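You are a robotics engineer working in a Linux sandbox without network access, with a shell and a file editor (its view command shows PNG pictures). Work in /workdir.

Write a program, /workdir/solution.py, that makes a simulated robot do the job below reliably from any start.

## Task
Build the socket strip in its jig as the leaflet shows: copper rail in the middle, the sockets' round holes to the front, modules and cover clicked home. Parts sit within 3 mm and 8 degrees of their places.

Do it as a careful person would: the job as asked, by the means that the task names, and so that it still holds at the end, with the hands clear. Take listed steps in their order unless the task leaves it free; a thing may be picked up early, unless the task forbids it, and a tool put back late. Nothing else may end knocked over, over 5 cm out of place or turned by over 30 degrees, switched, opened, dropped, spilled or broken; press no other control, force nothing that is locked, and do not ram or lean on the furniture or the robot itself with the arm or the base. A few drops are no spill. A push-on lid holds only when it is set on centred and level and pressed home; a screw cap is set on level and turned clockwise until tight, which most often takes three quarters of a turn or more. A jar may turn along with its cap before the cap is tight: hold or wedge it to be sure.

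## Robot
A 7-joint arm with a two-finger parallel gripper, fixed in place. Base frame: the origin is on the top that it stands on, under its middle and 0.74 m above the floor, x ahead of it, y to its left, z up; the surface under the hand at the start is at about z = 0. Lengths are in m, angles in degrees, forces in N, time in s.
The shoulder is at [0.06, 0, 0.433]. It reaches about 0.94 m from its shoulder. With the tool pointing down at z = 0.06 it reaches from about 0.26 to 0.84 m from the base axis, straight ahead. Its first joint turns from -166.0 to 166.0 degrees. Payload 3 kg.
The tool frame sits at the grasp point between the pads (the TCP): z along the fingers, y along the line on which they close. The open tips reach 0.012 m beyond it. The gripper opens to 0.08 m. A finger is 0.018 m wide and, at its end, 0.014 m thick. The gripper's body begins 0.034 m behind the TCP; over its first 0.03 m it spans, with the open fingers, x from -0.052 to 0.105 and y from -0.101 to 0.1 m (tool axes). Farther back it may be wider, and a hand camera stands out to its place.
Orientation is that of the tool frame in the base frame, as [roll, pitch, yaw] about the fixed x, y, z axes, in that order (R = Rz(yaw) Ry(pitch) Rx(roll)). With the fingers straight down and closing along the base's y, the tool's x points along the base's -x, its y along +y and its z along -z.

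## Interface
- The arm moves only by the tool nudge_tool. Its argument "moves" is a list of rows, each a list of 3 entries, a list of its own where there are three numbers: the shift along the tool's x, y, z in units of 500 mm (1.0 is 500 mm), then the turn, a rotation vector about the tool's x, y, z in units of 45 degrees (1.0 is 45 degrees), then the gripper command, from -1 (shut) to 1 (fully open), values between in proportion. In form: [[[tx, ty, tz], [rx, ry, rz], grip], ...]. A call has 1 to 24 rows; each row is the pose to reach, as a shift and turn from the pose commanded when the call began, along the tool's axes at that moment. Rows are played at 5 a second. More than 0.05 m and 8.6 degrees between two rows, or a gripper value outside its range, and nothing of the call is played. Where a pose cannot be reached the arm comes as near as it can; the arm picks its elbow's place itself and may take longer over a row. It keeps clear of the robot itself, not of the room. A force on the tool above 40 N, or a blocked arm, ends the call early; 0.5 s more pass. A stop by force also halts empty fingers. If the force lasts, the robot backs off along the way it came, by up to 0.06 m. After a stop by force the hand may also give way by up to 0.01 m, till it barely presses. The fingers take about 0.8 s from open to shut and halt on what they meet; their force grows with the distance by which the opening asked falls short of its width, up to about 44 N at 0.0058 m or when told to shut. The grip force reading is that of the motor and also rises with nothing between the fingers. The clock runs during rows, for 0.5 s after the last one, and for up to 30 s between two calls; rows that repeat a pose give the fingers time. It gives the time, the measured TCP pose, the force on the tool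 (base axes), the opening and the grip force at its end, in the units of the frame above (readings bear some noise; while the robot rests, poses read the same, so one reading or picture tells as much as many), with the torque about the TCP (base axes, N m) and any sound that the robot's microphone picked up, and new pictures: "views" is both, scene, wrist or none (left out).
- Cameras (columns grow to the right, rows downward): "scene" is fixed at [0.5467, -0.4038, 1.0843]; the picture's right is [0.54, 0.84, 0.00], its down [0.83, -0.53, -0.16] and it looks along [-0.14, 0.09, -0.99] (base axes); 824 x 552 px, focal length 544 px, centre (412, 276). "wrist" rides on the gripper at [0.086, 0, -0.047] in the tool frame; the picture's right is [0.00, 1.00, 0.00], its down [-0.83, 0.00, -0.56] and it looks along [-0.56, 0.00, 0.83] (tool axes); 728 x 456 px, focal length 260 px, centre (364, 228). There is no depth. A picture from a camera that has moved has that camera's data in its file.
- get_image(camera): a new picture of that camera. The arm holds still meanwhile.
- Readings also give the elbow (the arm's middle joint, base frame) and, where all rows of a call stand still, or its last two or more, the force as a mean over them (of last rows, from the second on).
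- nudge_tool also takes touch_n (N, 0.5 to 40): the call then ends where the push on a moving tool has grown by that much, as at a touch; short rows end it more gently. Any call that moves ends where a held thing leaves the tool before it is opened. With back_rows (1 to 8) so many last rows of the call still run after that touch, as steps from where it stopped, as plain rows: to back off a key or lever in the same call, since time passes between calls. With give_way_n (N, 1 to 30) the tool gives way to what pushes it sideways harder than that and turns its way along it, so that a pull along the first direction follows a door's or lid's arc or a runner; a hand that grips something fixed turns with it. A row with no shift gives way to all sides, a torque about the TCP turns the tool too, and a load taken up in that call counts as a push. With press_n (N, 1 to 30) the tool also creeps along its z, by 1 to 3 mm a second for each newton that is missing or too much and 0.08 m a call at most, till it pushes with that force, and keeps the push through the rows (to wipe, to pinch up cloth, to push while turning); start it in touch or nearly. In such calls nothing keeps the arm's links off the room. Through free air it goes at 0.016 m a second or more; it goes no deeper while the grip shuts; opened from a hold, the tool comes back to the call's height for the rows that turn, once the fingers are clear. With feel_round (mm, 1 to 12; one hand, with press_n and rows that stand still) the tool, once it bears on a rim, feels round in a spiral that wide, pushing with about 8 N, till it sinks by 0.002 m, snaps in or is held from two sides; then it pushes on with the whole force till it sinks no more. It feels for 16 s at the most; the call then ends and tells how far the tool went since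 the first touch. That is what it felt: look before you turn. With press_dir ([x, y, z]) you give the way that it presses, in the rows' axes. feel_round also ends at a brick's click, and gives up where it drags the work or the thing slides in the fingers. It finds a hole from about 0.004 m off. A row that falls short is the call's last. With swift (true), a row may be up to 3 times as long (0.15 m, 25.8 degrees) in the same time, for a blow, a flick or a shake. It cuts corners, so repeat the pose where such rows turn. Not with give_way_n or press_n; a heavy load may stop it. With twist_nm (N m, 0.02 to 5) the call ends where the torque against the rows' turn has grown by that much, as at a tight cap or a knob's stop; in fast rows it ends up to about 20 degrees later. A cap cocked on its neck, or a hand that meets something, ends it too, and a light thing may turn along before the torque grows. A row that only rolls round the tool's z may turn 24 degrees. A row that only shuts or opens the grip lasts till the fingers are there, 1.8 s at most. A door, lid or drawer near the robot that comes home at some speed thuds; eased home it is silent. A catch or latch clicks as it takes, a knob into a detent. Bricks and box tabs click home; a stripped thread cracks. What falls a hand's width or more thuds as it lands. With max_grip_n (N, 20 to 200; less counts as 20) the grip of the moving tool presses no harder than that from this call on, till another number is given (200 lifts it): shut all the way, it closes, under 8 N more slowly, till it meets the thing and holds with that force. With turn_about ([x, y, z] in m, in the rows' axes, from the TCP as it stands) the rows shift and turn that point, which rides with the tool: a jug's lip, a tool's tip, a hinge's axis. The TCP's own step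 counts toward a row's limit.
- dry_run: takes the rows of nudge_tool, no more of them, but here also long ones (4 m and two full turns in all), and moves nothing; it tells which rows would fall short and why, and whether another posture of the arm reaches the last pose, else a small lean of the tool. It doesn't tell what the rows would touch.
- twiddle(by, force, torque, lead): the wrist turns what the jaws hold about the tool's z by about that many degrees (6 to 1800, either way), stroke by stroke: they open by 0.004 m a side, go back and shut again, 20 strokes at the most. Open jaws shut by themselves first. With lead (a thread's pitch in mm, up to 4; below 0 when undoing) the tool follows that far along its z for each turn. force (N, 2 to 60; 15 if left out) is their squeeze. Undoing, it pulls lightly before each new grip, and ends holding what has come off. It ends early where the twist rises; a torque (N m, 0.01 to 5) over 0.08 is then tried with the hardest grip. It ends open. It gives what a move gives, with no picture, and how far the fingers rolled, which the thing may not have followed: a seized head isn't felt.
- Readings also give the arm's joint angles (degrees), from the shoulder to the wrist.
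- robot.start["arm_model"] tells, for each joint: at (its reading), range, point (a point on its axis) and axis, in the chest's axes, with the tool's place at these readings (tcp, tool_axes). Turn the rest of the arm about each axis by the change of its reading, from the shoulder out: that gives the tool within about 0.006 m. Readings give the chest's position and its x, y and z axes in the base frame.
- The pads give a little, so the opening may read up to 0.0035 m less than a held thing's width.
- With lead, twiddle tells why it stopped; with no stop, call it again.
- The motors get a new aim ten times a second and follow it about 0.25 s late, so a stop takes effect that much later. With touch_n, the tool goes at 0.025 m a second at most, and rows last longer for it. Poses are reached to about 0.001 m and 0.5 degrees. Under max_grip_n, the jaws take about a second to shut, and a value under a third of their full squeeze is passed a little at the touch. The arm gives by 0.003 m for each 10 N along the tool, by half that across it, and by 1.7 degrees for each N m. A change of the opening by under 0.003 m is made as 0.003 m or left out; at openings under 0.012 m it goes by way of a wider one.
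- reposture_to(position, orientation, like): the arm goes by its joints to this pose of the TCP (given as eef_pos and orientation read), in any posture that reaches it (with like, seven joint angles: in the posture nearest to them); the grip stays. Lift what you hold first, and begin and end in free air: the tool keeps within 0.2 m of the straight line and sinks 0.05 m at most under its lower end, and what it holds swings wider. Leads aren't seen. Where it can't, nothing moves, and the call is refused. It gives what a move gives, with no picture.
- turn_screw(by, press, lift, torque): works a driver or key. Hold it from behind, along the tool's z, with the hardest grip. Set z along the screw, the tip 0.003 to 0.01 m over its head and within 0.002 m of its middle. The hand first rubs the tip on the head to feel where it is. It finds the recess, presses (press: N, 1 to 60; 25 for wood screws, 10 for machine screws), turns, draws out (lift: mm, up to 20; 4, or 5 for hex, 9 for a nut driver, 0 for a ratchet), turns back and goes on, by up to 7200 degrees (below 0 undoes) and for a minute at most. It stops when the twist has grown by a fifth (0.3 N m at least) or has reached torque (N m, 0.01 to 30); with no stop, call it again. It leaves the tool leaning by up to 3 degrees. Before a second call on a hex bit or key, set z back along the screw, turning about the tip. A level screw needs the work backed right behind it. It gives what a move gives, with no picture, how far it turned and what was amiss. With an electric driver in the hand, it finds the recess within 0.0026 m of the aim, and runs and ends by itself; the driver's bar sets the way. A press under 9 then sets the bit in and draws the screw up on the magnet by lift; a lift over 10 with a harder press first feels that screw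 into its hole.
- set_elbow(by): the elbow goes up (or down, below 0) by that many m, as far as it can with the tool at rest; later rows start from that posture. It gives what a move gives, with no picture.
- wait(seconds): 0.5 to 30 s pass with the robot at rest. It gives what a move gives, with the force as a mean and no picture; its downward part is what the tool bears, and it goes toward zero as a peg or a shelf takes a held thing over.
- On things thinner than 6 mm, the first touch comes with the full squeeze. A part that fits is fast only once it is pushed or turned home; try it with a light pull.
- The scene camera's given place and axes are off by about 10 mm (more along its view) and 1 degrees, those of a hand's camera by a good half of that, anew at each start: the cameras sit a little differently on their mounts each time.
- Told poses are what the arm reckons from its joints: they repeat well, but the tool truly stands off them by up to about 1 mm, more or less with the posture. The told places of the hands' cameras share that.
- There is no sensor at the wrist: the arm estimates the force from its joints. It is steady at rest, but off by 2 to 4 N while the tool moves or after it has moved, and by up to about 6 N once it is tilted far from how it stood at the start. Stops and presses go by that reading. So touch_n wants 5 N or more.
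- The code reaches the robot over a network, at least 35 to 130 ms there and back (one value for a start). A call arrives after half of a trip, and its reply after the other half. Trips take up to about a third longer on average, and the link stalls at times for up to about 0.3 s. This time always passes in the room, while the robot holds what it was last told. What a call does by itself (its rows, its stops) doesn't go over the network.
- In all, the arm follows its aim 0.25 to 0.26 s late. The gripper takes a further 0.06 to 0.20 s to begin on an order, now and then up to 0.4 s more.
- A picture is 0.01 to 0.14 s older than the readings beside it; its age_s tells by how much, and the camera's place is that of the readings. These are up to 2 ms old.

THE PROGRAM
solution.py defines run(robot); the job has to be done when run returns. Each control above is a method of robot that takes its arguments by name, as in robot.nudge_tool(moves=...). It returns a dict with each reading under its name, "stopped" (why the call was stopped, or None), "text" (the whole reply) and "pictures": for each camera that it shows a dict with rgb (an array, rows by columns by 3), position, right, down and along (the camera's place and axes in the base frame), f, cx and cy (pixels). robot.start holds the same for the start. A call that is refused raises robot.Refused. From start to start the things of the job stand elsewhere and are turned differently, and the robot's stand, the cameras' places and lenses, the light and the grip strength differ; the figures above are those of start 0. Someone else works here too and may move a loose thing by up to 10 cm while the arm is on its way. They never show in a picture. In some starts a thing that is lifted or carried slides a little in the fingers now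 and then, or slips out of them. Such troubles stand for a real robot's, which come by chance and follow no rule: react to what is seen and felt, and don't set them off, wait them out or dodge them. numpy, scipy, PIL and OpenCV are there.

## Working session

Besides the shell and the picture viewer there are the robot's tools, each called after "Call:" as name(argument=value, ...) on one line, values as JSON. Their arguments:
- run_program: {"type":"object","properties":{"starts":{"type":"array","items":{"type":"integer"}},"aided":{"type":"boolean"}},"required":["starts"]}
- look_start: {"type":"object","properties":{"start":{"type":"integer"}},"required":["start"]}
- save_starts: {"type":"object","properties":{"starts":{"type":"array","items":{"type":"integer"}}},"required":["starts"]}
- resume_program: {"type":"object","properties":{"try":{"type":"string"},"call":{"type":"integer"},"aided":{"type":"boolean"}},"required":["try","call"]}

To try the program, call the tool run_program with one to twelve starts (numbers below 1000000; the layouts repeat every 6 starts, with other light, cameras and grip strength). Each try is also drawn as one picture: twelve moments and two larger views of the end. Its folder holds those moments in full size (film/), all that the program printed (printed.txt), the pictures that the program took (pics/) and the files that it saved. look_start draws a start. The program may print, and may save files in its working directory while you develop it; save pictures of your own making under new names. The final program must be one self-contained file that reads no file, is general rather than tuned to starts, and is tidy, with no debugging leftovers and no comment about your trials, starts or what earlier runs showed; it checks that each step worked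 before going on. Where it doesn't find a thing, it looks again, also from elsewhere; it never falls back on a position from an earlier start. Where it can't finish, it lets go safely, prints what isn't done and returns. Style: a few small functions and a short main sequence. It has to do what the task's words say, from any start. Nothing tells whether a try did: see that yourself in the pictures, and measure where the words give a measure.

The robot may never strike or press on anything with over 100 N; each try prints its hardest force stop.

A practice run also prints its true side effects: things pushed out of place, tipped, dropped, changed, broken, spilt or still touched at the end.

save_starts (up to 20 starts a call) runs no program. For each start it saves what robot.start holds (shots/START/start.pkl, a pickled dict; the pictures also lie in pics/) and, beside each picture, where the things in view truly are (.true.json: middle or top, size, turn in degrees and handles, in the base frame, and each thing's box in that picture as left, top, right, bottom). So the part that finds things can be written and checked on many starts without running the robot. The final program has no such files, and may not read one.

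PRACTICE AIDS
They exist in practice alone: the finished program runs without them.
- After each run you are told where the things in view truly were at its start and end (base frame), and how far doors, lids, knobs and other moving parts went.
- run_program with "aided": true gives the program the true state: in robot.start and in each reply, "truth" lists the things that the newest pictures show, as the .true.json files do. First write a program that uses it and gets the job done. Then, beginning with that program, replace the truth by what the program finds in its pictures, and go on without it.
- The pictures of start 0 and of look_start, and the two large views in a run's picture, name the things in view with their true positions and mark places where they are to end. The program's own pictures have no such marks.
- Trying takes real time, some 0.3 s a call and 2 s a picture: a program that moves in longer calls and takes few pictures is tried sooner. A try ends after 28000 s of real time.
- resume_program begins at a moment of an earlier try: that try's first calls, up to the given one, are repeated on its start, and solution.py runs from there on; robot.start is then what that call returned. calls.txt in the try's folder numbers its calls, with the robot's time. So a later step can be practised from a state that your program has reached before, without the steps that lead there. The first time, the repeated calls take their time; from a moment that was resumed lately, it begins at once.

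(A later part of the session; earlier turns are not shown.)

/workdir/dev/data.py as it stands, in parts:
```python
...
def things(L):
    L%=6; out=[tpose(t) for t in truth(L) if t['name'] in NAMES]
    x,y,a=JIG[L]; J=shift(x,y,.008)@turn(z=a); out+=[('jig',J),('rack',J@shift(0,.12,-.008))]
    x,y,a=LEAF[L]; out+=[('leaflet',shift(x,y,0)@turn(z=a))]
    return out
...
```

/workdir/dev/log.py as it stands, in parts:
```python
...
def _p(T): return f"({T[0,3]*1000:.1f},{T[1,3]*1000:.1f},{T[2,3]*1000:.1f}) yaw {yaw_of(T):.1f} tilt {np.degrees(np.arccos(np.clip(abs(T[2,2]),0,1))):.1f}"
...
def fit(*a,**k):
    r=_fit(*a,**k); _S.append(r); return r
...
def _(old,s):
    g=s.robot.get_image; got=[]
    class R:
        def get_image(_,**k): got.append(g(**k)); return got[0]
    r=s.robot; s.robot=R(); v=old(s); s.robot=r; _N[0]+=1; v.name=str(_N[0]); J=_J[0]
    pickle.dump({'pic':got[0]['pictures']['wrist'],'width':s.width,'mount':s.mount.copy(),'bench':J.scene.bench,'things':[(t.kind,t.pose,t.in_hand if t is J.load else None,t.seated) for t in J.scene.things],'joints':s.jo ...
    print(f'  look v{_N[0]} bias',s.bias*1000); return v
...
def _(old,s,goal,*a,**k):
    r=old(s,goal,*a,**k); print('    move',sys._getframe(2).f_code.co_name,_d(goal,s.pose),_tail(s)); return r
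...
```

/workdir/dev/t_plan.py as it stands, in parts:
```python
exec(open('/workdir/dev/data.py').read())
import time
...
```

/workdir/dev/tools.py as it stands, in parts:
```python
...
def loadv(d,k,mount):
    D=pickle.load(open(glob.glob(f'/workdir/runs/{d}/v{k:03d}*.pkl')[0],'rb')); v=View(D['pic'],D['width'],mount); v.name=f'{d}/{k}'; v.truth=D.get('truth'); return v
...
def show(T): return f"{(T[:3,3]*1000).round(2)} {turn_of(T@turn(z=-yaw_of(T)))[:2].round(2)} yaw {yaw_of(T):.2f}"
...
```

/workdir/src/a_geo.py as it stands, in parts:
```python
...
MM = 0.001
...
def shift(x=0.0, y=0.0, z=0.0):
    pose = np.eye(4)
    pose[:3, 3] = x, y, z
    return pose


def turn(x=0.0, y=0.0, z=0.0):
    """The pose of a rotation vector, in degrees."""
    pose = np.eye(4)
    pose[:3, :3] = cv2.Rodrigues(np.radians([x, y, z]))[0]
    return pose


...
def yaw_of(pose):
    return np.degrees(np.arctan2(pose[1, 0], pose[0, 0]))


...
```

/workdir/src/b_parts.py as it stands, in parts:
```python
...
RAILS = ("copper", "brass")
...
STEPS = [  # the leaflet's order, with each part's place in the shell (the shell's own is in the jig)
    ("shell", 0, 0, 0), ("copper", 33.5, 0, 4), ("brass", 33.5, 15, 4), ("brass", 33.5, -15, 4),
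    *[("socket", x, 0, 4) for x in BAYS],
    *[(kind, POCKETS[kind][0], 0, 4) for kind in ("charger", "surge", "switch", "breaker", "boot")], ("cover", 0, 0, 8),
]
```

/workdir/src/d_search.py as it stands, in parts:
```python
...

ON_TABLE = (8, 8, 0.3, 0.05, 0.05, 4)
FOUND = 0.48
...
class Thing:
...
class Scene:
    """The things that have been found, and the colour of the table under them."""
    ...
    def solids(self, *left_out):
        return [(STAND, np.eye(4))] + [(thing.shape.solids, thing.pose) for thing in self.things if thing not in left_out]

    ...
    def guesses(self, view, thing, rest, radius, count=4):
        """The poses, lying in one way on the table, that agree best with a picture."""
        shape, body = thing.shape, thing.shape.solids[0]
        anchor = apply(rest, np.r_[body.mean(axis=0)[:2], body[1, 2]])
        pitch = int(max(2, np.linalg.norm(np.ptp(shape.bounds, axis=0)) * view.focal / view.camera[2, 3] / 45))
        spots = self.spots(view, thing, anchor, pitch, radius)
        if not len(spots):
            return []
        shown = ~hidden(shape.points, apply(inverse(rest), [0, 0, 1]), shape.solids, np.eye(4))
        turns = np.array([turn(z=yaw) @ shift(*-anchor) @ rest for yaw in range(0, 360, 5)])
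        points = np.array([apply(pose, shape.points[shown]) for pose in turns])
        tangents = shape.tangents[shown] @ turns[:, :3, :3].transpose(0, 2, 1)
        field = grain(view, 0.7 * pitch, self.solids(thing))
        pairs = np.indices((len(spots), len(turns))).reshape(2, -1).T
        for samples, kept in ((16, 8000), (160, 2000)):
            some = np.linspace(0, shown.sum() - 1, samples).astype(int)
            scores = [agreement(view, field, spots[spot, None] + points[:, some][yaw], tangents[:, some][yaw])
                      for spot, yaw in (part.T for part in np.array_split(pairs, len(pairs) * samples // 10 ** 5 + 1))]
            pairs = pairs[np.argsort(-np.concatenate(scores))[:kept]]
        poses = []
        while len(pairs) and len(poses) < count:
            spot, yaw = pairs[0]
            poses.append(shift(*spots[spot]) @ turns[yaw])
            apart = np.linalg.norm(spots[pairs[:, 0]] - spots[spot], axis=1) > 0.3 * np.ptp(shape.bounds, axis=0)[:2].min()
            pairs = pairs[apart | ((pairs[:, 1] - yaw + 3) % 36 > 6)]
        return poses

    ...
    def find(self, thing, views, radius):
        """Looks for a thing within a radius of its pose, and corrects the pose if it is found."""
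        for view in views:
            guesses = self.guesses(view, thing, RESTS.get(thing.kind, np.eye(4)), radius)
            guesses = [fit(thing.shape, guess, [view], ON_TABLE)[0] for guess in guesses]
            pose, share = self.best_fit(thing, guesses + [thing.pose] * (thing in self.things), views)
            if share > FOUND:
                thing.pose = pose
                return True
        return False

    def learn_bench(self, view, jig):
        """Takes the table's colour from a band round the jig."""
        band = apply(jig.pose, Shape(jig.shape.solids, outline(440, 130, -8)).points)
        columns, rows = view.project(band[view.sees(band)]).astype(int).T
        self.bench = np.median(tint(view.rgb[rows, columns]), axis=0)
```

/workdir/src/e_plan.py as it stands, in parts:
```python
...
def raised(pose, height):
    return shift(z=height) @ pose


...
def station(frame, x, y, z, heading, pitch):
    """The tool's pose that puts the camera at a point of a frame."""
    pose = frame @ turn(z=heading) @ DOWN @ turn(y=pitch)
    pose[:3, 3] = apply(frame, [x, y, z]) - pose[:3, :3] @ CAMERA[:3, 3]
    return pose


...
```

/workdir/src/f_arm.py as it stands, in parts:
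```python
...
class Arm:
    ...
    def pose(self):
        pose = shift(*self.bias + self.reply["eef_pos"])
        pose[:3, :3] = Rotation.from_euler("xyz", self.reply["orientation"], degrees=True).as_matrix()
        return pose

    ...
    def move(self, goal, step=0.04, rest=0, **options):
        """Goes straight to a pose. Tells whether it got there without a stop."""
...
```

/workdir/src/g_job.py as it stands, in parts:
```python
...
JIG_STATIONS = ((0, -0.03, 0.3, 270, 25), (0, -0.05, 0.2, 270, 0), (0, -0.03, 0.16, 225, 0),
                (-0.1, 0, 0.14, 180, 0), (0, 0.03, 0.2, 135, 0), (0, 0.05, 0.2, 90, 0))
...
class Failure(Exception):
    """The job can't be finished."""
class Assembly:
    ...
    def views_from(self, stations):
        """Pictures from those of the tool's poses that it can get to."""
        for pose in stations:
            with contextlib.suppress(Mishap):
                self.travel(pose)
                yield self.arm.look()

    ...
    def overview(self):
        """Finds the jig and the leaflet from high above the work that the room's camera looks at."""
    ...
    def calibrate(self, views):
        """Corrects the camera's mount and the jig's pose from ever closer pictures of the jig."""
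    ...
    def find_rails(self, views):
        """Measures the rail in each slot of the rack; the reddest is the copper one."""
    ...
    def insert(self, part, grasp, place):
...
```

```bash
cd /workdir; cat src/g_job.py dev/log.py dev/mk.sh dev/tools.py dev/pics.py dev/data.py
```

```text
# ---------------------------------------------------------------- the job

JIG_STATIONS = ((0, -0.03, 0.3, 270, 25), (0, -0.05, 0.2, 270, 0), (0, -0.03, 0.16, 225, 0),
                (-0.1, 0, 0.14, 180, 0), (0, 0.03, 0.2, 135, 0), (0, 0.05, 0.2, 90, 0))
FIRST_TOUCH = {"socket": 5.5 * MM}
SILENT = ("shell", "boot")


class Failure(Exception):
    """The job can't be finished."""


class Assembly:
    def __init__(self, robot):
        self.robot, self.arm, self.scene = robot, Arm(robot), Scene()
        self.planner = Planner(self.arm.chain, self.scene)
        self.base = self.load = None

    # ---- getting about

    def travel(self, goal):
        route = self.planner.route(self.arm.joints, goal, self.arm.width, self.load)
        if route is None:
            raise Mishap("there is no clear way")
        for joints in route:
            if not self.arm.swing(joints):
                raise Mishap("the arm didn't get there")
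            self.check_load()

    def check_load(self):
        if self.load:
            self.load.pose = self.arm.pose @ self.load.in_hand
            if self.arm.width < np.ptp(self.load.shape.solids[0], axis=0).min() / 2 + MM:
                self.load = None
                raise Mishap("it slipped out")

    def views_from(self, stations):
        """Pictures from those of the tool's poses that it can get to."""
        for pose in stations:
            with contextlib.suppress(Mishap):
                self.travel(pose)
                yield self.arm.look()

    # ---- finding the kit

    def overview(self):
        """Finds the jig and the leaflet from high above the work that the room's camera looks at."""
        camera = self.robot.start["pictures"]["scene"]
        middle = camera["position"] - np.multiply(camera["along"], camera["position"][2] / camera["along"][2])
        shoulder = shift(*self.arm.chain.points[0, :2])
        bearing = np.degrees(np.arctan2(*(middle - shoulder[:3, 3])[1::-1]))
        self.arm.opening = 12 * MM
        self.arm.move(raised(self.arm.aim, max(0, 0.42 - self.arm.aim[2, 3])))
        views, wanted = [], [Thing(kind, shift(*middle)) for kind in ("jig", "leaflet")]
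        for side in (0, 30, -30, 60, -60):
            frame = shoulder @ turn(z=bearing + side)
            views[:0] = self.views_from(station(frame, 0.45, 0, 0.55, heading, 34) for heading in (90, 270))
            while wanted and any(self.scene.find(wanted[0], [view], 0.8) and self.note(wanted.pop(0), view) for view in views):
                pass
            if not wanted:
                return views
        raise Failure(f"the {wanted[0].kind} wasn't found")

    def note(self, thing, view):
        self.scene.things.append(thing)
        if thing.kind == "jig":
            self.base = thing
            self.scene.learn_bench(view, thing)
        return True

    def calibrate(self, views):
        """Corrects the camera's mount and the jig's pose from ever closer pictures of the jig."""
        jig, share = self.base, 0.0
        for view in self.views_from(station(jig.pose, *place) for place in JIG_STATIONS):
            views.append(view)
            jig.pose, share = fit(jig.shape, jig.pose, views, ON_TABLE, self.scene.solids(jig),
                                  reaches=(14, 10, 6, 4, 2.5, 1.5, 1.5), calibrate=True)
        if share < FOUND:
            raise Failure("the jig couldn't be measured")

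    def survey(self):
        views = self.overview()
        self.calibrate(views)
        jig = self.base.pose
        views[2:2] = self.views_from(station(jig, x, 0, 0.3, heading, 34) for x, heading in ((-0.15, 150), (0.15, 210)))
        spare = self.views_from(station(jig, x, y, 0.27, heading, 34) for heading in (270, 180, 90)
                                for x in (0.25, -0.25, 0) for y in (-0.08, 0.1))
        self.scene.find(self.scene.all("leaflet")[0], views, 0.05)
        for kind in ("rack", "cover", *(step[0] for step in STEPS if step[0] not in ("cover", *RAILS))):
            thing = Thing(kind, jig)
            while not self.scene.find(thing, views, 0.7):
                views.insert(0, next(spare, None))
                if views[0] is None:
                    raise Failure(f"a {kind} wasn't found")
            self.scene.things.append(thing)
        self.find_rails(views)

    def find_rails(self, views):
        """Measures the rail in each slot of the rack; the reddest is the copper one."""
        rails, redness = [], []
        for y in (-30, 0, 30):
            rail = Thing("brass", self.scene.all("rack")[0].pose @ shift(0, y * MM, 6 * MM))
            rail.pose, _ = self.scene.best_fit(rail, [rail.pose], views)
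            spine = apply(rail.pose, np.linspace([-90, 0, 11], [90, 0, 11]) * MM)
            pixels = [view.project(spine[view.sees(spine, self.scene.solids())]).astype(int).T for view in views]
            redness.append(sum(int(painted(view, "copper")[rows, columns].sum()) - int(painted(view, "brass")[rows, columns].sum())
                               for view, (columns, rows) in zip(views, pixels)))
            rails.append(rail)
        rails[np.argmax(redness)].kind = "copper"
        self.scene.things += rails

    def hunt(self, part):
        """Looks round about for a part that isn't where it was."""
        frame = shift(*part.pose[:2, 3]) @ turn(z=yaw_of(self.base.pose))
        stations = (station(frame, x, y, z, heading, 30) for z in (0.22, 0.32)
                    for x, y in ((0, 0), (0.1, -0.1), (-0.1, -0.1)) for heading in (180, 270, 90))
        if not any(self.scene.find(part, [view], 0.4) for view in self.views_from(stations)):
            raise Failure(f"the {part.kind} is lost")

    # ---- moving parts

    def choose(self, kind, seat):
        """A loose part of a kind with a plan for it; those near the arm's base are the hardest and go last."""
        loose = [part for part in self.scene.all(kind) if not part.seated]
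        for part in sorted(loose, key=lambda part: -np.linalg.norm(part.pose[:2, 3] - self.arm.chain.points[0, :2])):
            if plan := self.planner.plan(part, seat):
                return part, *plan
        raise Failure(f"the {kind} can't be reached")

    def approach(self, part, grasp):
        """Hovers over a part and measures it. Tells whether it still lies as the grasp was planned."""
        expected = part.pose
        self.travel(backed(part.pose @ grasp.pose))
        self.arm.grip(min(80 * MM, grasp.opening + 10 * MM))
        if not self.scene.find(part, [self.arm.look()], 0.15):
            self.hunt(part)
            return False
        change = inverse(expected) @ part.pose
        return (np.linalg.norm(change[:3, 3]) < 12 * MM and np.linalg.norm(turn_of(change)) < 8
                and self.planner.allows(part, part.pose, grasp.pose, grasp.opening, margin=1.5 * MM))

    def take(self, part, grasp):
        goal = part.pose @ grasp.pose
        self.arm.opening = grasp.opening
        self.arm.move(backed(goal), rest=1)
        if not self.arm.move(goal, step=0.01, touch_n=12):
            raise Mishap("the hand met something")
        self.arm.grip(0)
        part.in_hand, self.load = inverse(grasp.held), part
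        if part.kind == "shell":
            self.scene.vacant = [part.pose @ shift(x) for x in (0, 0.06, -0.06, 0.12, -0.12)]
        self.check_load()
        self.arm.move(backed(goal), step=0.02)
        self.check_load()

    def let_go(self, opening):
        self.arm.grip(opening)
        self.load = None
        self.arm.move(backed(self.arm.aim), step=0.02)

    def set_down(self, part, pose, opening):
        goal = pose @ inverse(part.in_hand)
        self.travel(backed(goal))
        self.arm.move(raised(goal, 10 * MM))
        self.arm.move(raised(goal, -MM), step=0.005, touch_n=8)
        self.check_load()
        self.let_go(opening)

    def measure_load(self, view):
        """Corrects the held part's place in the hand; it can slide and swivel between the pads."""
        part = self.load
        (pose, share), (slid, slid_share) = (
            fit(part.shape, view.tool @ part.in_hand, [view], freedom, reaches=reaches, axes=view.tool)
            for freedom, reaches in (((1, 0.5, 0.5, 0.3, 0.3, 0.5), (5, 3, 1.5, 1.5)),
                                     ((5, 0.5, 5, 0.3, 5, 0.5), (16, 10, 6, 4, 2.5, 1.5, 1.5))))
        part.pose = slid if slid_share > share + 0.06 else pose
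        part.in_hand = inverse(view.tool) @ part.pose

    def measure_base(self, view):
        pose, share = fit(self.base.shape, self.base.pose, [view], (1, 1, 0.3, 0.05, 0.05, 0.3),
                          self.scene.solids(self.base), reaches=(4, 2.5, 1.5, 1.5))
        if share > 0.3:
            self.base.pose = pose

    def push_home(self, part, goal):
        """Pushes the held part down in small steps. Tells whether it went home."""
        touch = FIRST_TOUCH.get(part.kind, 1.5 * MM)
        self.arm.move(raised(goal, touch), step=0.01, touch_n=12)
        for _ in range(16):
            if "snap" in str(self.arm.reply.get("heard")):
                return True
            height, lag = self.arm.pose[2, 3] - goal[2, 3], self.arm.pose[2, 3] - self.arm.aim[2, 3]
            if part.kind in SILENT and lag > 2.5 * MM and height < 1.5 * MM:
                return True
            if lag > (4.5 * MM if height > touch + 2 * MM else 11.5 * MM):
                break
            self.arm.move(raised(goal, self.arm.aim[2, 3] - goal[2, 3] - 2 * MM))
            self.check_load()
        return False

    def insert(self, part, grasp, place):
        self.travel(backed(self.base.pose @ place @ grasp.release))
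        view = self.arm.look()
        self.measure_load(view)
        self.measure_base(view)
        goal = self.base.pose @ place @ inverse(part.in_hand)
        self.arm.move(raised(goal, 40 * MM), rest=1)
        if part.kind in RAILS:
            done = self.arm.move(raised(goal, 5.3 * MM), step=0.01, touch_n=12)
        else:
            done = self.push_home(part, goal)
        if not done:
            self.arm.move(raised(goal, HOVER), step=0.02)
            raise Mishap("it didn't go in")
        self.let_go(grasp.opening)
        part.pose = self.base.pose @ place

    def sits(self, part, place):
        """Checks in a picture that a part is in its place."""
        view = self.arm.look()
        self.measure_base(view)
        pose, share = fit(part.shape, self.base.pose @ place, [view], (2, 2, 2, 1, 1, 1), self.scene.solids(part))
        error = inverse(self.base.pose @ place) @ pose
        part.pose = pose if part.kind == "shell" else self.base.pose @ place
        return share > 0.3 and np.abs(error[:3, 3]).max() < 2.8 * MM and np.linalg.norm(turn_of(error)) < 5

    def install(self, kind, place):
        for _ in range(10):
            try:
                if not self.load:
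                    part, grasp, stopover = self.choose(kind, self.base.pose @ place)
                    if not self.approach(part, grasp):
                        continue
                    self.take(part, grasp)
                if stopover is not None:
                    self.set_down(part, stopover, grasp.opening)
                    continue
                self.insert(part, grasp, place)
                if not self.sits(part, place):
                    raise Failure(f"the {kind} isn't in its place")
                part.seated = True
                if kind == "shell":
                    self.base = part
                return
            except Mishap as mishap:
                print(f"{kind}: {mishap}")
                if not self.load:
                    self.arm.move(backed(self.arm.aim, max(0, 0.075 - self.arm.aim[2, 3])))
        raise Failure(f"the {kind} couldn't be put in")


def run(robot):
    job = Assembly(robot)
    try:
        job.survey()
        for kind, *place in STEPS:
            job.install(kind, shift(*np.multiply(place, MM)))
    except Failure as failure:
        print(f"Not finished: {failure}.")
    job.arm.move(raised(job.arm.aim, 0.1))


# ======== development logging ========
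import pickle, time, sys
np.set_printoptions(suppress=True, linewidth=200, precision=1)
_J=[None]; _N=[0]; _T0=time.time()
def _d(A,B):
    D=inverse(A)@B; return np.r_[D[:3,3]*1000,turn_of(D)].round(1)
def _p(T): return f"({T[0,3]*1000:.1f},{T[1,3]*1000:.1f},{T[2,3]*1000:.1f}) yaw {yaw_of(T):.1f} tilt {np.degrees(np.arccos(np.clip(abs(T[2,2]),0,1))):.1f}"
def _wrap(cls,name):
    def deco(f):
        old=getattr(cls,name); setattr(cls,name,lambda s,*a,**k:f(old,s,*a,**k))
    return deco
_fit=fit; _S=[]
def fit(*a,**k):
    r=_fit(*a,**k); _S.append(r); return r
def _tail(s):
    r=s.reply; return f"t{r['time_s']:.0f} F{r['wrist_force']} w{r['width']*1000:.1f} g{r['grip_force']}"+''.join(f' {k}={v}' for k,v in r.items() if v and (k in('heard','stopped') or 'reach' in k or 'hardest' in k))
@_wrap(Arm,'look')
def _(old,s):
    g=s.robot.get_image; got=[]
    class R:
        def get_image(_,**k): got.append(g(**k)); return got[0]
    r=s.robot; s.robot=R(); v=old(s); s.robot=r; _N[0]+=1; v.name=str(_N[0]); J=_J[0]
    pickle.dump({'pic':got[0]['pictures']['wrist'],'width':s.width,'mount':s.mount.copy(),'bench':J.scene.bench,'things':[(t.kind,t.pose,t.in_hand if t is J.load else None,t.seated) for t in J.scene.things],'joints':s.joints},open(f'v{_N[0]:03d}.pkl','wb'))
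    print(f'  look v{_N[0]} bias',s.bias*1000); return v
@_wrap(Arm,'move')
def _(old,s,goal,*a,**k):
    r=old(s,goal,*a,**k); print('    move',sys._getframe(2).f_code.co_name,_d(goal,s.pose),_tail(s)); return r
@_wrap(Arm,'swing')
def _(old,s,q):
    g=s.robot.reposture_to; rb=s.robot
    class R:
        Refused=rb.Refused
        def reposture_to(_,**k):
            try: return g(**k)
            except rb.Refused as e: print('!   refused',e); raise
    s.robot=R(); r=old(s,q); s.robot=rb; print('    swing' if r else '!   swing',q.round(),'off',np.abs(s.joints-q).max().round(),f'z{s.pose[2,3]*1000:.0f}',_tail(s)); return r
_gi=Grasp.__init__
def _g(s,k,*w): _gi(s,k,*w); s.way=tuple(int(x) for x in w)
Grasp.__init__=_g
@_wrap(Assembly,'__init__')
def _(old,s,r): _J[0]=s; old(s,r)
@_wrap(Scene,'best_fit')
def _(old,s,t,poses,views):
    r=old(s,t,poses,views); s.last=getattr(s,'last',[])+[round(float(r[1]),2)]; return r
@_wrap(Scene,'find')
def _(old,s,t,views,*a,**k):
    P=t.pose; s.last=[]; t0=time.time(); r=old(s,t,views,*a,**k); print('  find' if r else '! find',t.kind,s.last,_p(t.pose),_d(P,t.pose) if t in s.things else '',f'{time.time()-t0:.0f}s'); return r
@_wrap(Assembly,'calibrate')
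def _(old,s,v): old(s,v); print('  mount',s.arm.mount.round(2).tolist(),'share',round(_S[-1][1],2),_p(s.base.pose))
@_wrap(Assembly,'find_rails')
def _(old,s,v): s.scene.last=[]; old(s,v); print('  rails',s.scene.last,[(t.kind,_p(t.pose)) for t in s.scene.things[-3:]])
@_wrap(Assembly,'choose')
def _(old,s,*a):
    t0=time.time(); r=old(s,*a); print('  plan',r[0].kind,_p(r[0].pose),r[1].way,'via' if r[2] is not None else '',f'{time.time()-t0:.0f}s'); return r
@_wrap(Assembly,'measure_load')
def _(old,s,v):
    P=v.tool@s.load.in_hand; n=len(_S); r=old(s,v); print('  load',_d(P,s.load.pose),[(round(float(x[1]),2),_d(P,x[0]).tolist()) for x in _S[n:]]); return r
@_wrap(Assembly,'measure_base')
def _(old,s,v):
    P=s.base.pose; old(s,v); print('  base',_d(P,_S[-1][0]),round(_S[-1][1],2))
@_wrap(Assembly,'sits')
def _(old,s,part,place):
    r=old(s,part,place); print('  sits' if r else '! sits',part.kind,_d(s.base.pose@place,_S[-1][0]),round(_S[-1][1],2)); return r
@_wrap(Assembly,'install')
def _(old,s,kind,place): print('==',kind,f'real {time.time()-_T0:.0f}s'); return old(s,kind,place)
#!/bin/bash
cd /workdir; cat src/[a-g]_*.py "$@" > solution.py; python -m py_compile solution.py
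import pickle,glob,sys,os
for f in sorted(glob.glob('/workdir/src/[a-e]_*.py')): exec(open(f).read())
MOUNT4=np.array([3.27,3.91,2.43,-0.227,0.038,-0.062])
def loadv(d,k,mount):
    D=pickle.load(open(glob.glob(f'/workdir/runs/{d}/v{k:03d}*.pkl')[0],'rb')); v=View(D['pic'],D['width'],mount); v.name=f'{d}/{k}'; v.truth=D.get('truth'); return v
def overlay(v,items,things=(),scale=3,crop=True,pad=15,reach=1.5,size=None):
    P=[]
    for shape,T in items:
        pts=apply(T,shape.points); s=v.sees(pts,[(shape.solids,T),*things])
        if s.any():
            pl,n,w=v.edges(pts[s],(shape.tangents@T[:3,:3].T)[s],shape.bright[s],reach); P.append((v.project(pts[s]),pl,w))
    if not P: return np.zeros((50,50,3),np.uint8)
    px,pl,w=[np.concatenate(a) for a in zip(*P)]
    lo=np.maximum(px.min(0)-pad,0).astype(int) if crop else np.array([0,0]); hi=np.minimum(px.max(0)+pad,[728,456]).astype(int) if crop else np.array([728,456])
    if size: scale=min(size[0]/(hi-lo)[0],size[1]/(hi-lo)[1])
    im=cv2.resize(np.clip(v.rgb[lo[1]:hi[1],lo[0]:hi[0],::-1],0,255).astype(np.uint8),None,fx=scale,fy=scale,interpolation=cv2.INTER_CUBIC)
    for p,q,ww in zip(px,pl,w):
        good=ww*np.exp(-((p-q)**2).sum())>0.4
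        cv2.circle(im,tuple(np.round(((p-lo+0.5)*scale-0.5)*8).astype(int)),9,(0,255,0) if good else (255,0,255),-1,cv2.LINE_AA,3)
    return im
def sheet(ims,cols,out='/tmp/a.png'):
    rows=[ims[i:i+cols] for i in range(0,len(ims),cols)]; R=[]
    for r in rows:
        H=max(i.shape[0] for i in r); R.append(np.hstack([np.pad(i,((0,H-i.shape[0]+4),(0,4),(0,0))) for i in r]))
    W=max(i.shape[1] for i in R); cv2.imwrite(out,np.vstack([np.pad(i,((0,0),(0,W-i.shape[1]),(0,0))) for i in R]))
def show(T): return f"{(T[:3,3]*1000).round(2)} {turn_of(T@turn(z=-yaw_of(T)))[:2].round(2)} yaw {yaw_of(T):.2f}"
def learn(make,P0,groups,fixed=(),iters=6,sig=1.0,viewsig=0.25,reaches=(3,2,1.5,1.5,1.5,1.5),zsig=0.3):
    """groups: list of [pose, views, things]; optimises model parameters, poses, small per-view shifts"""
    names=[k for k in P0 if k not in fixed]; P=dict(P0)
    def raw(P):
        s,e,*_=make(type('p',(),P)); return s,np.array([np.r_[a,b,c] for a,b,c in e],float)
    vs=[(gi,v) for gi,g in enumerate(groups) for v in g[1]]; off=np.zeros((len(vs),3))
    for reach in reaches:
        s,E=raw(P); sol=np.array(s)*MM
        cnt=np.clip(np.linalg.norm(E[:,3:6]-E[:,:3],axis=1)/2,1,40).astype(int)
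        ei=np.repeat(np.arange(len(E)),cnt); fr=np.concatenate([(np.arange(c)+.5)/c for c in cnt])[:,None]
        pts=lambda E:(E[ei,:3]*(1-fr)+E[ei,3:6]*fr)*MM
        p0=pts(E); tg=unit(E[ei,3:6]-E[ei,:3]); dP=[(pts(raw({**P,k:P[k]+.01})[1])-p0)/.01 for k in names]
        n=len(names)+6*len(groups)+3*len(vs); A=[];b=[];W=[];EI=[]
        for vi,(gi,v) in enumerate(vs):
            T=shift(*off[vi]*MM)@groups[gi][0]; X=apply(T,p0); seen=v.sees(X,[(sol,T),*groups[gi][2]])
            if seen.sum()<5: continue
            pl,nr,w=v.edges(X[seen],(tg@T[:3,:3].T)[seen],E[ei,6][seen],reach)
            f=lambda X:((v.project(X[seen])-pl)*nr).sum(1); r=f(X); J=np.zeros((len(r),n))
            for k,d in enumerate(dP): J[:,k]=(f(apply(T,p0+d*.01))-r)/.01
            for k in range(6): J[:,len(names)+6*gi+k]=(f(apply(nudged(T,np.eye(6)[k]*.01),p0))-r)/.01
            for k in range(3): J[:,len(names)+6*len(groups)+3*vi+k]=(f(X+np.eye(3)[k]*1e-5)-r)/.01
            A.append(J);b.append(r);W.append(w);EI.append(ei[seen])
        A,b,W,EI=map(np.concatenate,(A,b,W,EI))
        sg=np.r_[np.full(len(names),sig),np.tile([5,5,zsig,.05,.05,3],len(groups)),np.full(3*len(vs),viewsig)]
        x0=np.r_[[P[k]-P0[k] for k in names],np.concatenate([[0,0,(g[0][2,3]-(g[3] if len(g)>3 else 0))*1000,*turn_of(turn(z=-yaw_of(g[0]))@g[0])[:2],0] for g in groups]),off.ravel()]; st=np.zeros(n)
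        for _ in range(5):
            w=W/(1+((b+A@st)/(reach/3))**2)*0.3; H=A.T*w@A+np.diag(sg**-2); st=-np.linalg.solve(H,A.T*w@b+x0/sg**2)
        for k,d in zip(names,st): P[k]+=d
        for gi,g in enumerate(groups): g[0]=nudged(g[0],st[len(names)+6*gi:][:6])
        off+=st[len(names)+6*len(groups):].reshape(-1,3)
    sd=np.sqrt(np.diag(np.linalg.inv(H)))
    print(' '.join(f'{k}={P[k]:.2f}({s:.2f})' for k,s in zip(names,sd))); 
    for g in groups: print('  pose',show(g[0]))
    r=b+A@st; print('  share',np.mean(W*np.exp(-r**2)).round(3),'view offsets',off.std(0).round(2))
    learn.edge=[(i,np.mean((W*np.exp(-r**2))[EI==i]) if (EI==i).any() else np.nan) for i in range(len(E))]; learn.off=off
    return P
def mk(make,P,spacing=2.0): 
    s,e=make(type('p',(),P)); return Shape(s,e,spacing)
exec(open('/workdir/dev/tools.py').read())
d=sys.argv[1]; sc=float(sys.argv[2]); cols=int(sys.argv[3]); ims=[]
for k in sys.argv[4:]:
    f=sorted(glob.glob(f'/workdir/runs/{d}*/v{int(k):03d}*.pkl'))[0]; D=pickle.load(open(f,'rb'))
    im=cv2.resize(np.ascontiguousarray(D['pic']['rgb'][...,::-1]),None,fx=sc,fy=sc,interpolation=cv2.INTER_CUBIC if sc>1 else cv2.INTER_AREA)
    cv2.putText(im,os.path.basename(f)[:-4],(5,15),0,.5,(255,0,255),1); ims.append(im)
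sheet(ims,cols)
exec(open('/workdir/dev/tools.py').read())
import json
np.set_printoptions(suppress=True,linewidth=160)
NAMES={'bottom shell':'shell','brass rail':'rail','copper rail':'rail','cord boot':'boot','socket module':'socket','switch module':'switch','breaker module':'breaker','charger module':'charger','surge module':'surge','strip cover':'cover'}
def tpose(t):
    k=NAMES.get(t['name']); dx={'shell':-8.5,'boot':13}.get(k,0)*MM
    return k,shift(t['centre'][0],t['centre'][1],t['foot_top_z'][0])@turn(z=t['yaw'])@shift(dx)
def truth(L):
    out={}
    for s in range(L%6,32,6):
        for f in glob.glob(f'/workdir/shots/{s}/pics/*.true.json'):
            d=json.load(open(f)); d=d['things'] if isinstance(d,dict) else d
            for t in d: out[(t['name'],round(t['centre'][0],2),round(t['centre'][1],2))]=t
    return list(out.values())
JIG={0:(.45,-.2,0),3:(.45,-.2,0),4:(.45,-.2,0),2:(.4,-.25,0),5:(.4,-.25,0),1:(.2,-.45,90)}
LEAF={0:(.543,.142,1),1:(-.159,-.505,87),2:(.421,.053,1),3:(.514,.086,1),4:(.494,.119,-16),5:(.477,.042,1)}
def things(L):
    L%=6; out=[tpose(t) for t in truth(L) if t['name'] in NAMES]
    x,y,a=JIG[L]; J=shift(x,y,.008)@turn(z=a); out+=[('jig',J),('rack',J@shift(0,.12,-.008))]
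    x,y,a=LEAF[L]; out+=[('leaflet',shift(x,y,0)@turn(z=a))]
    return out
def startview(s):
    d=pickle.load(open(f'/workdir/shots/{s}/start.pkl','rb')); v=View(d['pictures']['wrist'],0.08,np.zeros(6)); v.name=f's{s}'; return v
```

```bash
cd /workdir; ls runs; ls runs/015*; cat /tmp/sv.py; sed -n 1,60p runs/015*7*/printed.txt | cut -c1-220
```

```text
002_start1
003_start4
004_start4
005_start4
006_start0
006_start1
006_start10
006_start2
006_start3
006_start5
007_start3
008_start3
009_start3
010_start3
011_start3
012_start3
013_start1
015_start6
015_start7
runs/015_start6:
calls.txt
film
film.png
pics
printed.txt
solution.py
v001.pkl
v002.pkl
v003.pkl
v004.pkl
v005.pkl
v006.pkl
v007.pkl
v008.pkl
v009.pkl
v010.pkl

runs/015_start7:
calls.txt
film
film.png
pics
printed.txt
solution.py
v001.pkl
v002.pkl
v003.pkl
v004.pkl
v005.pkl
v006.pkl
STEPS_ALL=STEPS
def run(robot):
    job=Assembly(robot)
    try: job.survey()
    except Failure as f: print('FAIL',f)
    move overview [-0.3  0.5 -0.3  0.1  0.1 -0. ] t2 F[0.1, 0.6, -1.1] w11.5 g0.0
    swing [-74. -12.  -6. 129.  32.  77.  61.] off 1.0 z463 t6 F[-3.2, -0.4, -0.2] w11.5 g0.0
  look v1 bias [ 1.1 -0.4  0.3]
    swing [-50. -12.   6. 129. -32.  77. -61.] off 1.0 z464 t10 F[0.2, -0.2, -2.4] w11.5 g0.1
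  look v2 bias [ 1.5 -0.1  0.2]
  find jig [0.6] (197.6,-446.2,7.8) yaw 89.7 tilt 0.0  1s
! find leaflet [0.33] (295.0,-443.0,0.0) yaw 0.0 tilt 0.0  1s
  find leaflet [0.95] (-56.9,-590.6,5.3) yaw -93.6 tilt 60.0  1s
    swing [-77. -16.   0. 135.  -0.  61. 103.] off 2.0 z441 t21 F[1.8, 0.6, -0.3] w11.5 g0.2
    swing [-77.  18.   0. 145.   0.  18. 103.] off 1.0 z161 t23 F[0.0, -0.8, 1.0] w11.5 g0.1
  look v3 bias [ 0.7 -0.   0.2]
    swing [-77. -10.   0. 141.  -0.  49. 103.] off 4.0 z362 t28 F[1.6, -0.5, -2.7] w11.5 g0.0
    swing [ -66.    0.   -0.  152.   -0.   28. -111.] off 8.0 z241 t33 F[-1.0, -0.4, 0.4] w11.5 g0.0
    swing [ -66.   15.   -0.  150.   -0.   15. -111.] off 1.0 z161 t34 F[-1.5, -0.4, 2.3] w11.5 g0.1
  look v4 bias [ 1.4 -0.   0.7]
    swing [-69.  20.   0. 140.   0.  20. -68.] off 1.0 z161 t37 F[2.2, 1.3, -0.4] w11.5 g0.0
  look v5 bias [ 1.3 -0.3  0.6]
  mount [1.22, -3.15, -7.01, 0.05, 0.13, -0.18] share 0.74 (201.1,-450.0,7.9) yaw 89.9 tilt 0.0
    swing [-40.  26. -35. 128. -57.  14. -75.] off 1.0 z221 t39 F[1.1, 0.8, -0.1] w11.5 g0.0
  look v6 bias [1.3 0.3 0.2]
  find leaflet [0.53] (-64.2,-588.6,5.3) yaw -93.5 tilt 60.0 [-1.6 -3.7  6.4 -0.   0.2  0.1] 1s
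  find rack [0.26, 0.26, 0.6] (81.4,-449.7,-0.4) yaw 90.0 tilt 0.0  5s
  find cover [0.82] (344.6,-267.9,0.5) yaw 89.9 tilt 0.0  3s
  find shell [0.63] (301.4,-693.2,0.1) yaw 90.5 tilt 0.1  4s
  find socket [0.72] (112.5,-791.6,-0.1) yaw 71.9 tilt 0.0  2s
  find socket [0.7] (201.5,-776.0,-0.0) yaw 92.1 tilt 0.0  2s
  find socket [0.67] (179.5,-704.9,-0.3) yaw 90.7 tilt 0.0  2s
  find socket [0.0, 0.64] (44.3,-642.2,-0.2) yaw 66.5 tilt 0.0  3s
  find charger [0.66] (-2.4,-370.1,-0.0) yaw 106.6 tilt 0.0  1s
  find surge [0.66] (31.8,-220.1,0.2) yaw 94.1 tilt 0.0  1s
  find switch [0.69] (213.7,-140.5,0.3) yaw 113.0 tilt 0.0  1s
  find breaker [0.72] (280.0,-236.1,0.4) yaw 60.4 tilt 0.0  1s
  find boot [0.73] (129.0,-179.5,-0.1) yaw 114.7 tilt 0.0  2s
  rails [0.6, 0.59, 0.58] [('brass', '(111.2,-449.7,5.6) yaw 89.9 tilt 0.0'), ('brass', '(81.3,-449.7,5.7) yaw 89.9 tilt 0.0'), ('copper', '(51.3,-449.5,5.7) yaw 89.9 tilt 0.0')]
```

```bash
cd /workdir; python dev/pics.py 015_start7 0.9 2 1 2 3 6
```

```text
(no output)
```

View /tmp/a.png

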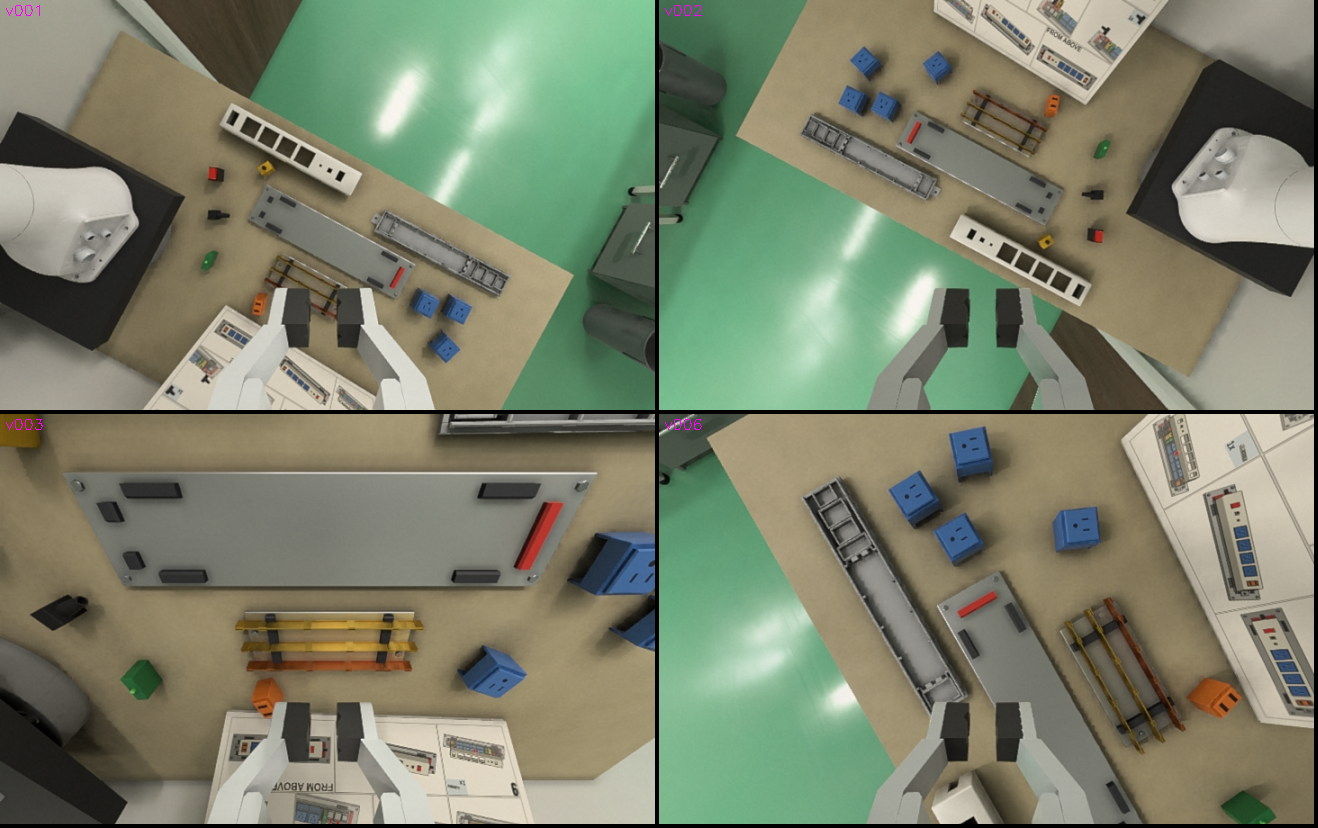

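```bash
cd /workdir; python - <<'E'
import re
p='src/d_search.py'; s=open(p).read()
s=s.replace("ON_TABLE = (8, 8, 0.3, 0.05, 0.05, 4)","ON_TABLE = (8, 8, 0, 0, 0, 4)")
s=s.replace("""        turns = np.array([turn(z=yaw) @ shift(*-anchor) @ rest for yaw in range(0, 360, 5)])
""","""        swing = 45 if thing.kind == "leaflet" else 180
        turns = np.array([turn(z=yaw_of(thing.pose) + yaw) @ shift(*-anchor) @ rest for yaw in range(-swing, swing, 5)])
""")
open(p,'w').write(s)
p='src/g_job.py'; s=open(p).read()
a=s.index("    def overview(self):"); b=s.index("    def calibrate(self")
s=s[:a]+'''    def overviews(self):
        """Pairs of pictures from high above the work that the room's camera looks at, then from beside it."""
        camera = self.robot.start["pictures"]["scene"]
        middle = camera["position"] - np.multiply(camera["along"], camera["position"][2] / camera["along"][2])
        shoulder = shift(*self.arm.chain.points[0, :2])
        bearing = np.degrees(np.arctan2(*(middle - shoulder[:3, 3])[1::-1]))
        self.arm.opening = 12 * MM
        self.arm.move(raised(self.arm.aim, max(0, 0.42 - self.arm.aim[2, 3])))
        for side in (0, 30, -30, 60, -60):
            frame = shoulder @ turn(z=bearing + side)
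            yield list(self.views_from(station(frame, 0.45, 0, 0.55, heading, 34) for heading in (90, 270)))

    def discover(self, kind, pose, views, more):
        """Adds a thing to the scene, taking more pictures until one shows it."""
        thing = Thing(kind, pose)
        while not self.scene.find(thing, views, 1.0):
            views[:0] = next(more, None) or self.fail(f"the {kind} wasn't found")
        self.scene.things.append(thing)
        return thing

'''+s[b:]
open(p,'w').write(s)
E
cat > /tmp/t1.py <<'E'
exec(open('/workdir/dev/data.py').read())
import time
for run,L in (('015_start7',1),('015_start6',0)):
    mount=np.zeros(6); V=[loadv(run,k,mount) for k in (1,2)]
    sc=Scene(); j=Thing('jig',np.eye(4))
    t0=time.time(); print('both',sc.find(j,V,1.0),show(j.pose),time.time()-t0)
    for v in V:
        print(sc.find(j,[v],1.0),show(j.pose))
    sc.things.append(j); sc.learn_bench(V[0],j)
    j.pose,sh=fit(j.shape,j.pose,V,ON_TABLE,sc.solids(j),reaches=(14,10,6,4,2.5,1.5,1.5),calibrate=True); print(show(j.pose),sh,mount.round(2))
    l=Thing('leaflet',j.pose)
    for vs in ([V[0]],[V[1]],V):
        l.pose=j.pose
        old=sc.best_fit; 
        ok=sc.find(l,vs,1.0); print('leaflet',ok,show(l.pose),fit(l.shape,l.pose,vs,ON_TABLE,sc.solids())[1])
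E
OMP_NUM_THREADS=1 python /tmp/t1.py
```

```text
both True [ 206.14 -446.84    8.  ] [-0. -0.] yaw 89.68 1.605900526046753
True [ 197.63 -446.09    8.  ] [-0. -0.] yaw 89.67
True [ 206.34 -447.36    8.  ] [-0. -0.] yaw 89.68
[ 200.95 -450.12    8.  ] [-0. -0.] yaw 89.72 0.7575607377706263 [ 0.89 -2.68 -7.85  0.1   0.17 -0.02]
leaflet False [ 200.95 -450.12    8.  ] [-0. -0.] yaw 89.72 0.1303935322265257
leaflet True [ -61.88 -508.71    5.3 ] [ 3.76 59.88] yaw 86.41 0.9814933855379167
leaflet True [ -61.8  -508.78    5.3 ] [ 3.77 59.88] yaw 86.40 0.9717991819686017
both True [ 446.08 -201.59    8.  ] [ 0. -0.] yaw 0.23 0.8001644611358643
True [ 446.22 -201.64    8.  ] [-0. -0.] yaw 0.26
True [ 454.11 -201.75    8.  ] [0. 0.] yaw 0.08
[ 450.48 -202.      8.  ] [0. 0.] yaw 0.12 0.7384085896815631 [ 4.35 -2.71  1.44  0.02 -0.14  0.11]
leaflet True [543.49  42.45   5.3 ] [60.    0.76] yaw 0.72 0.9755344262247759
leaflet True [ 996.34 -468.01    5.3 ] [ 58.05 -15.18] yaw -14.66 0.5749830895452334
leaflet True [543.47  42.58   5.3 ] [60.    0.68] yaw 0.65 0.9658230721003773
```

```bash
cd /workdir; grep -v swing runs/015_start6/printed.txt | cut -c1-150; python dev/pics.py 015_start6 0.9 2 1 2 9 10
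```

```text
    move overview [ 0.7 -0.1 -0.2  0.1  0.   0. ] t1 F[0.8, -0.3, 0.5] w12.0 g0.0
  look v1 bias [-1.1 -0.7  0.3]
  look v2 bias [-0.9 -0.4 -0. ]
  find jig [0.73] (446.2,-201.7,8.4) yaw 0.3 tilt 0.0  1s
  find leaflet [0.98] (538.5,43.3,5.3) yaw 0.9 tilt 60.0  1s
  look v3 bias [-1.3 -0.2  0.1]
  look v4 bias [-1.3 -0.2  0.3]
  look v5 bias [-1.  -0.6  0.3]
  look v6 bias [-0.8 -0.7  0.2]
  look v7 bias [-1.2 -0.8  0.5]
  look v8 bias [-1.3 -0.9  0.2]
  mount [5.48, -2.76, 2.74, -0.02, -0.16, 0.15] share 0.7 (450.1,-200.8,6.7) yaw 0.1 tilt 0.1
  look v9 bias [-0.6 -0.7  0. ]
  look v10 bias [-0.9 -0.3  0.4]
  find leaflet [0.75] (543.7,43.5,5.0) yaw 0.9 tilt 60.0 [ 5.2 -0.2 -0.2 -0.  -0.  -0. ] 1s
  find rack [0.2, 0.21, 0.53] (450.1,-81.1,-1.3) yaw 0.1 tilt 0.1  7s
  find cover [0.68] (695.3,-313.4,-0.4) yaw 6.3 tilt 0.1  4s
  find shell [0.6] (284.2,-338.0,-1.2) yaw -2.6 tilt 0.0  5s
  find socket [0.58] (200.7,-253.0,-1.1) yaw 12.8 tilt 0.0  2s
  find socket [0.61] (118.1,-186.4,-1.0) yaw 14.9 tilt 0.0  2s
  find socket [0.61] (263.7,-102.8,-1.4) yaw -14.0 tilt 0.0  3s
  find socket [0.54] (51.8,-295.9,-0.4) yaw -14.7 tilt 0.0  2s
  find charger [0.64] (561.1,-3.0,-0.9) yaw 3.7 tilt 0.0  2s
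  find surge [0.67] (730.4,-148.0,-0.1) yaw -11.0 tilt 0.0  2s
  find switch [0.65] (700.9,-204.3,-0.1) yaw 0.4 tilt 0.0  2s
  find breaker [0.65] (801.9,-166.0,-0.2) yaw -24.9 tilt 0.0  1s
  find boot [0.31, 0.31, 0.15, 0.11, 0.69] (771.8,-16.8,0.0) yaw -145.5 tilt 0.0  11s
  rails [0.6, 0.58, 0.55] [('brass', '(439.7,-110.4,4.4) yaw 0.0 tilt 0.1'), ('brass', '(452.0,-80.2,4.4) yaw 0.1 tilt 0.1'), ('copper', '(449.9,-50.7
```

View /tmp/a.png

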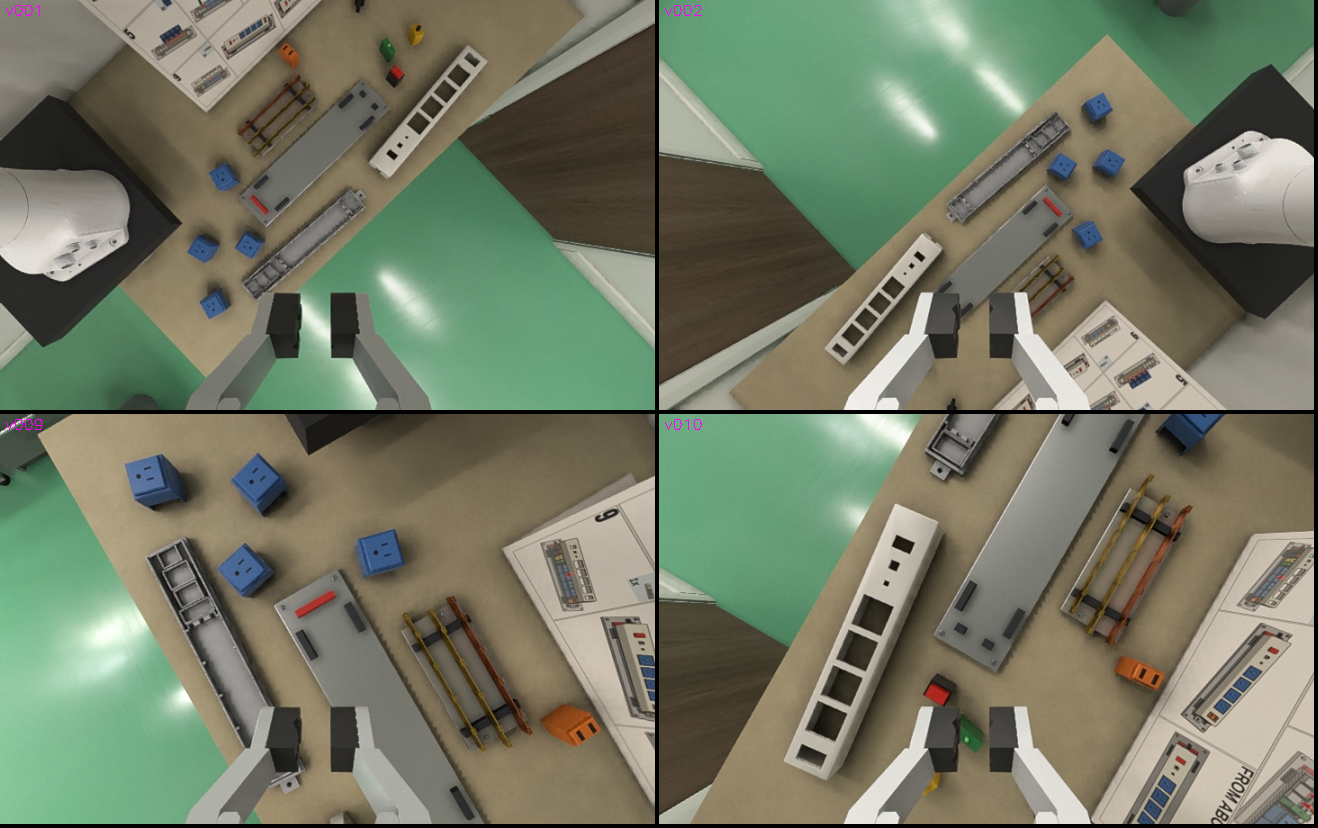

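```bash
cd /workdir; python - <<'E'
p='src/g_job.py'; s=open(p).read()
a=s.index("    def overviews(self):"); b=s.index("    def find_rails(self")
s=s[:a]+'''    def overviews(self):
        """Pictures from high above the work that the room's camera looks at, then from beside it."""
        camera = self.robot.start["pictures"]["scene"]
        middle = camera["position"] - np.multiply(camera["along"], camera["position"][2] / camera["along"][2])
        shoulder = shift(*self.arm.chain.points[0, :2])
        bearing = np.degrees(np.arctan2(*(middle - shoulder[:3, 3])[1::-1]))
        self.arm.opening = 12 * MM
        self.arm.move(raised(self.arm.aim, max(0, 0.42 - self.arm.aim[2, 3])))
        return self.views_from(station(shoulder @ turn(z=bearing + side), 0.45, 0, 0.55, heading, 34)
                               for side in (0, 30, -30, 60, -60) for heading in (90, 270))

    def discover(self, kind, views, more):
        """Adds a thing to the scene; takes more pictures until one shows it."""
        thing = Thing(kind, self.base.pose if self.base else np.eye(4))
        while not self.scene.find(thing, views if self.base else views[:1], radius=1.0):
            views.insert(0, next(more, None))
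            if views[0] is None:
                raise Failure(f"the {kind} wasn't found")
        self.scene.things.append(thing)
        return thing

    def calibrate(self, views):
        """Corrects the camera's mount and the jig's pose. Tells whether the pictures agree."""
        jig = self.base
        jig.pose, share = fit(jig.shape, jig.pose, views, ON_TABLE, self.scene.solids(jig),
                              reaches=(14, 10, 6, 4, 2.5, 1.5, 1.5), calibrate=True)
        return share > FOUND

    def survey(self):
        views, more = [], self.overviews()
        self.base = jig = self.discover("jig", views, more)
        self.scene.learn_bench(views[0], jig)
        views += itertools.islice(more, 1)
        self.calibrate(views)
        self.discover("leaflet", views, more)
        views += self.views_from(station(jig.pose, *place) for place in JIG_STATIONS)
        if not self.calibrate(views):
            raise Failure("the jig couldn't be measured")
        views[:0] = self.views_from(station(jig.pose, *place) for place in TABLE_STATIONS)
        more = self.views_from(station(jig.pose, x, y, 0.25, heading, 34) for heading in (270, 180, 90)
                               for x in (0.25, -0.25, 0) for y in (-0.08, 0.1))
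        for kind in ("rack", "cover", *(step[0] for step in STEPS if step[0] not in ("cover", *RAILS))):
            self.discover(kind, views, more)
        self.find_rails(views)

'''+s[b:]
s=s.replace("FIRST_TOUCH =","TABLE_STATIONS = ((-0.15, 0, 0.3, 150, 34), (0.15, 0.08, 0.3, 90, 34), (0.15, -0.08, 0.3, 270, 34))\nFIRST_TOUCH =")
open(p,'w').write(s)
p='src/d_search.py'; s=open(p).read()
s=s.replace("            if share > FOUND:\n","            if share > (0.75 if thing.kind == \"leaflet\" else FOUND):\n")
open(p,'w').write(s)
p='dev/log.py'; s=open(p).read()
s=s.replace("_J=[None]","""_print=print
def print(*a):
    with open('log.txt','a') as f: _print(*a,file=f)
    if not str(a[0]).startswith((' ','==')): _print(*[str(x)[:150] for x in a])
_J=[None]""")
s=s.replace("def _(old,s,v): old(s,v); print('  mount',s.arm.mount.round(2).tolist(),'share',round(_S[-1][1],2),_p(s.base.pose))","def _(old,s,v): r=old(s,v); print('  mount',s.arm.mount.round(2).tolist(),'share',round(_S[-1][1],2),_p(s.base.pose)); return r")
s=s.replace("print('  find' if r else '! find',t.kind","print('  find' if r else '  NOFIND',t.kind")
open(p,'w').write(s)
E
dev/mk.sh dev/log.py
```

```text
(no output)
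```

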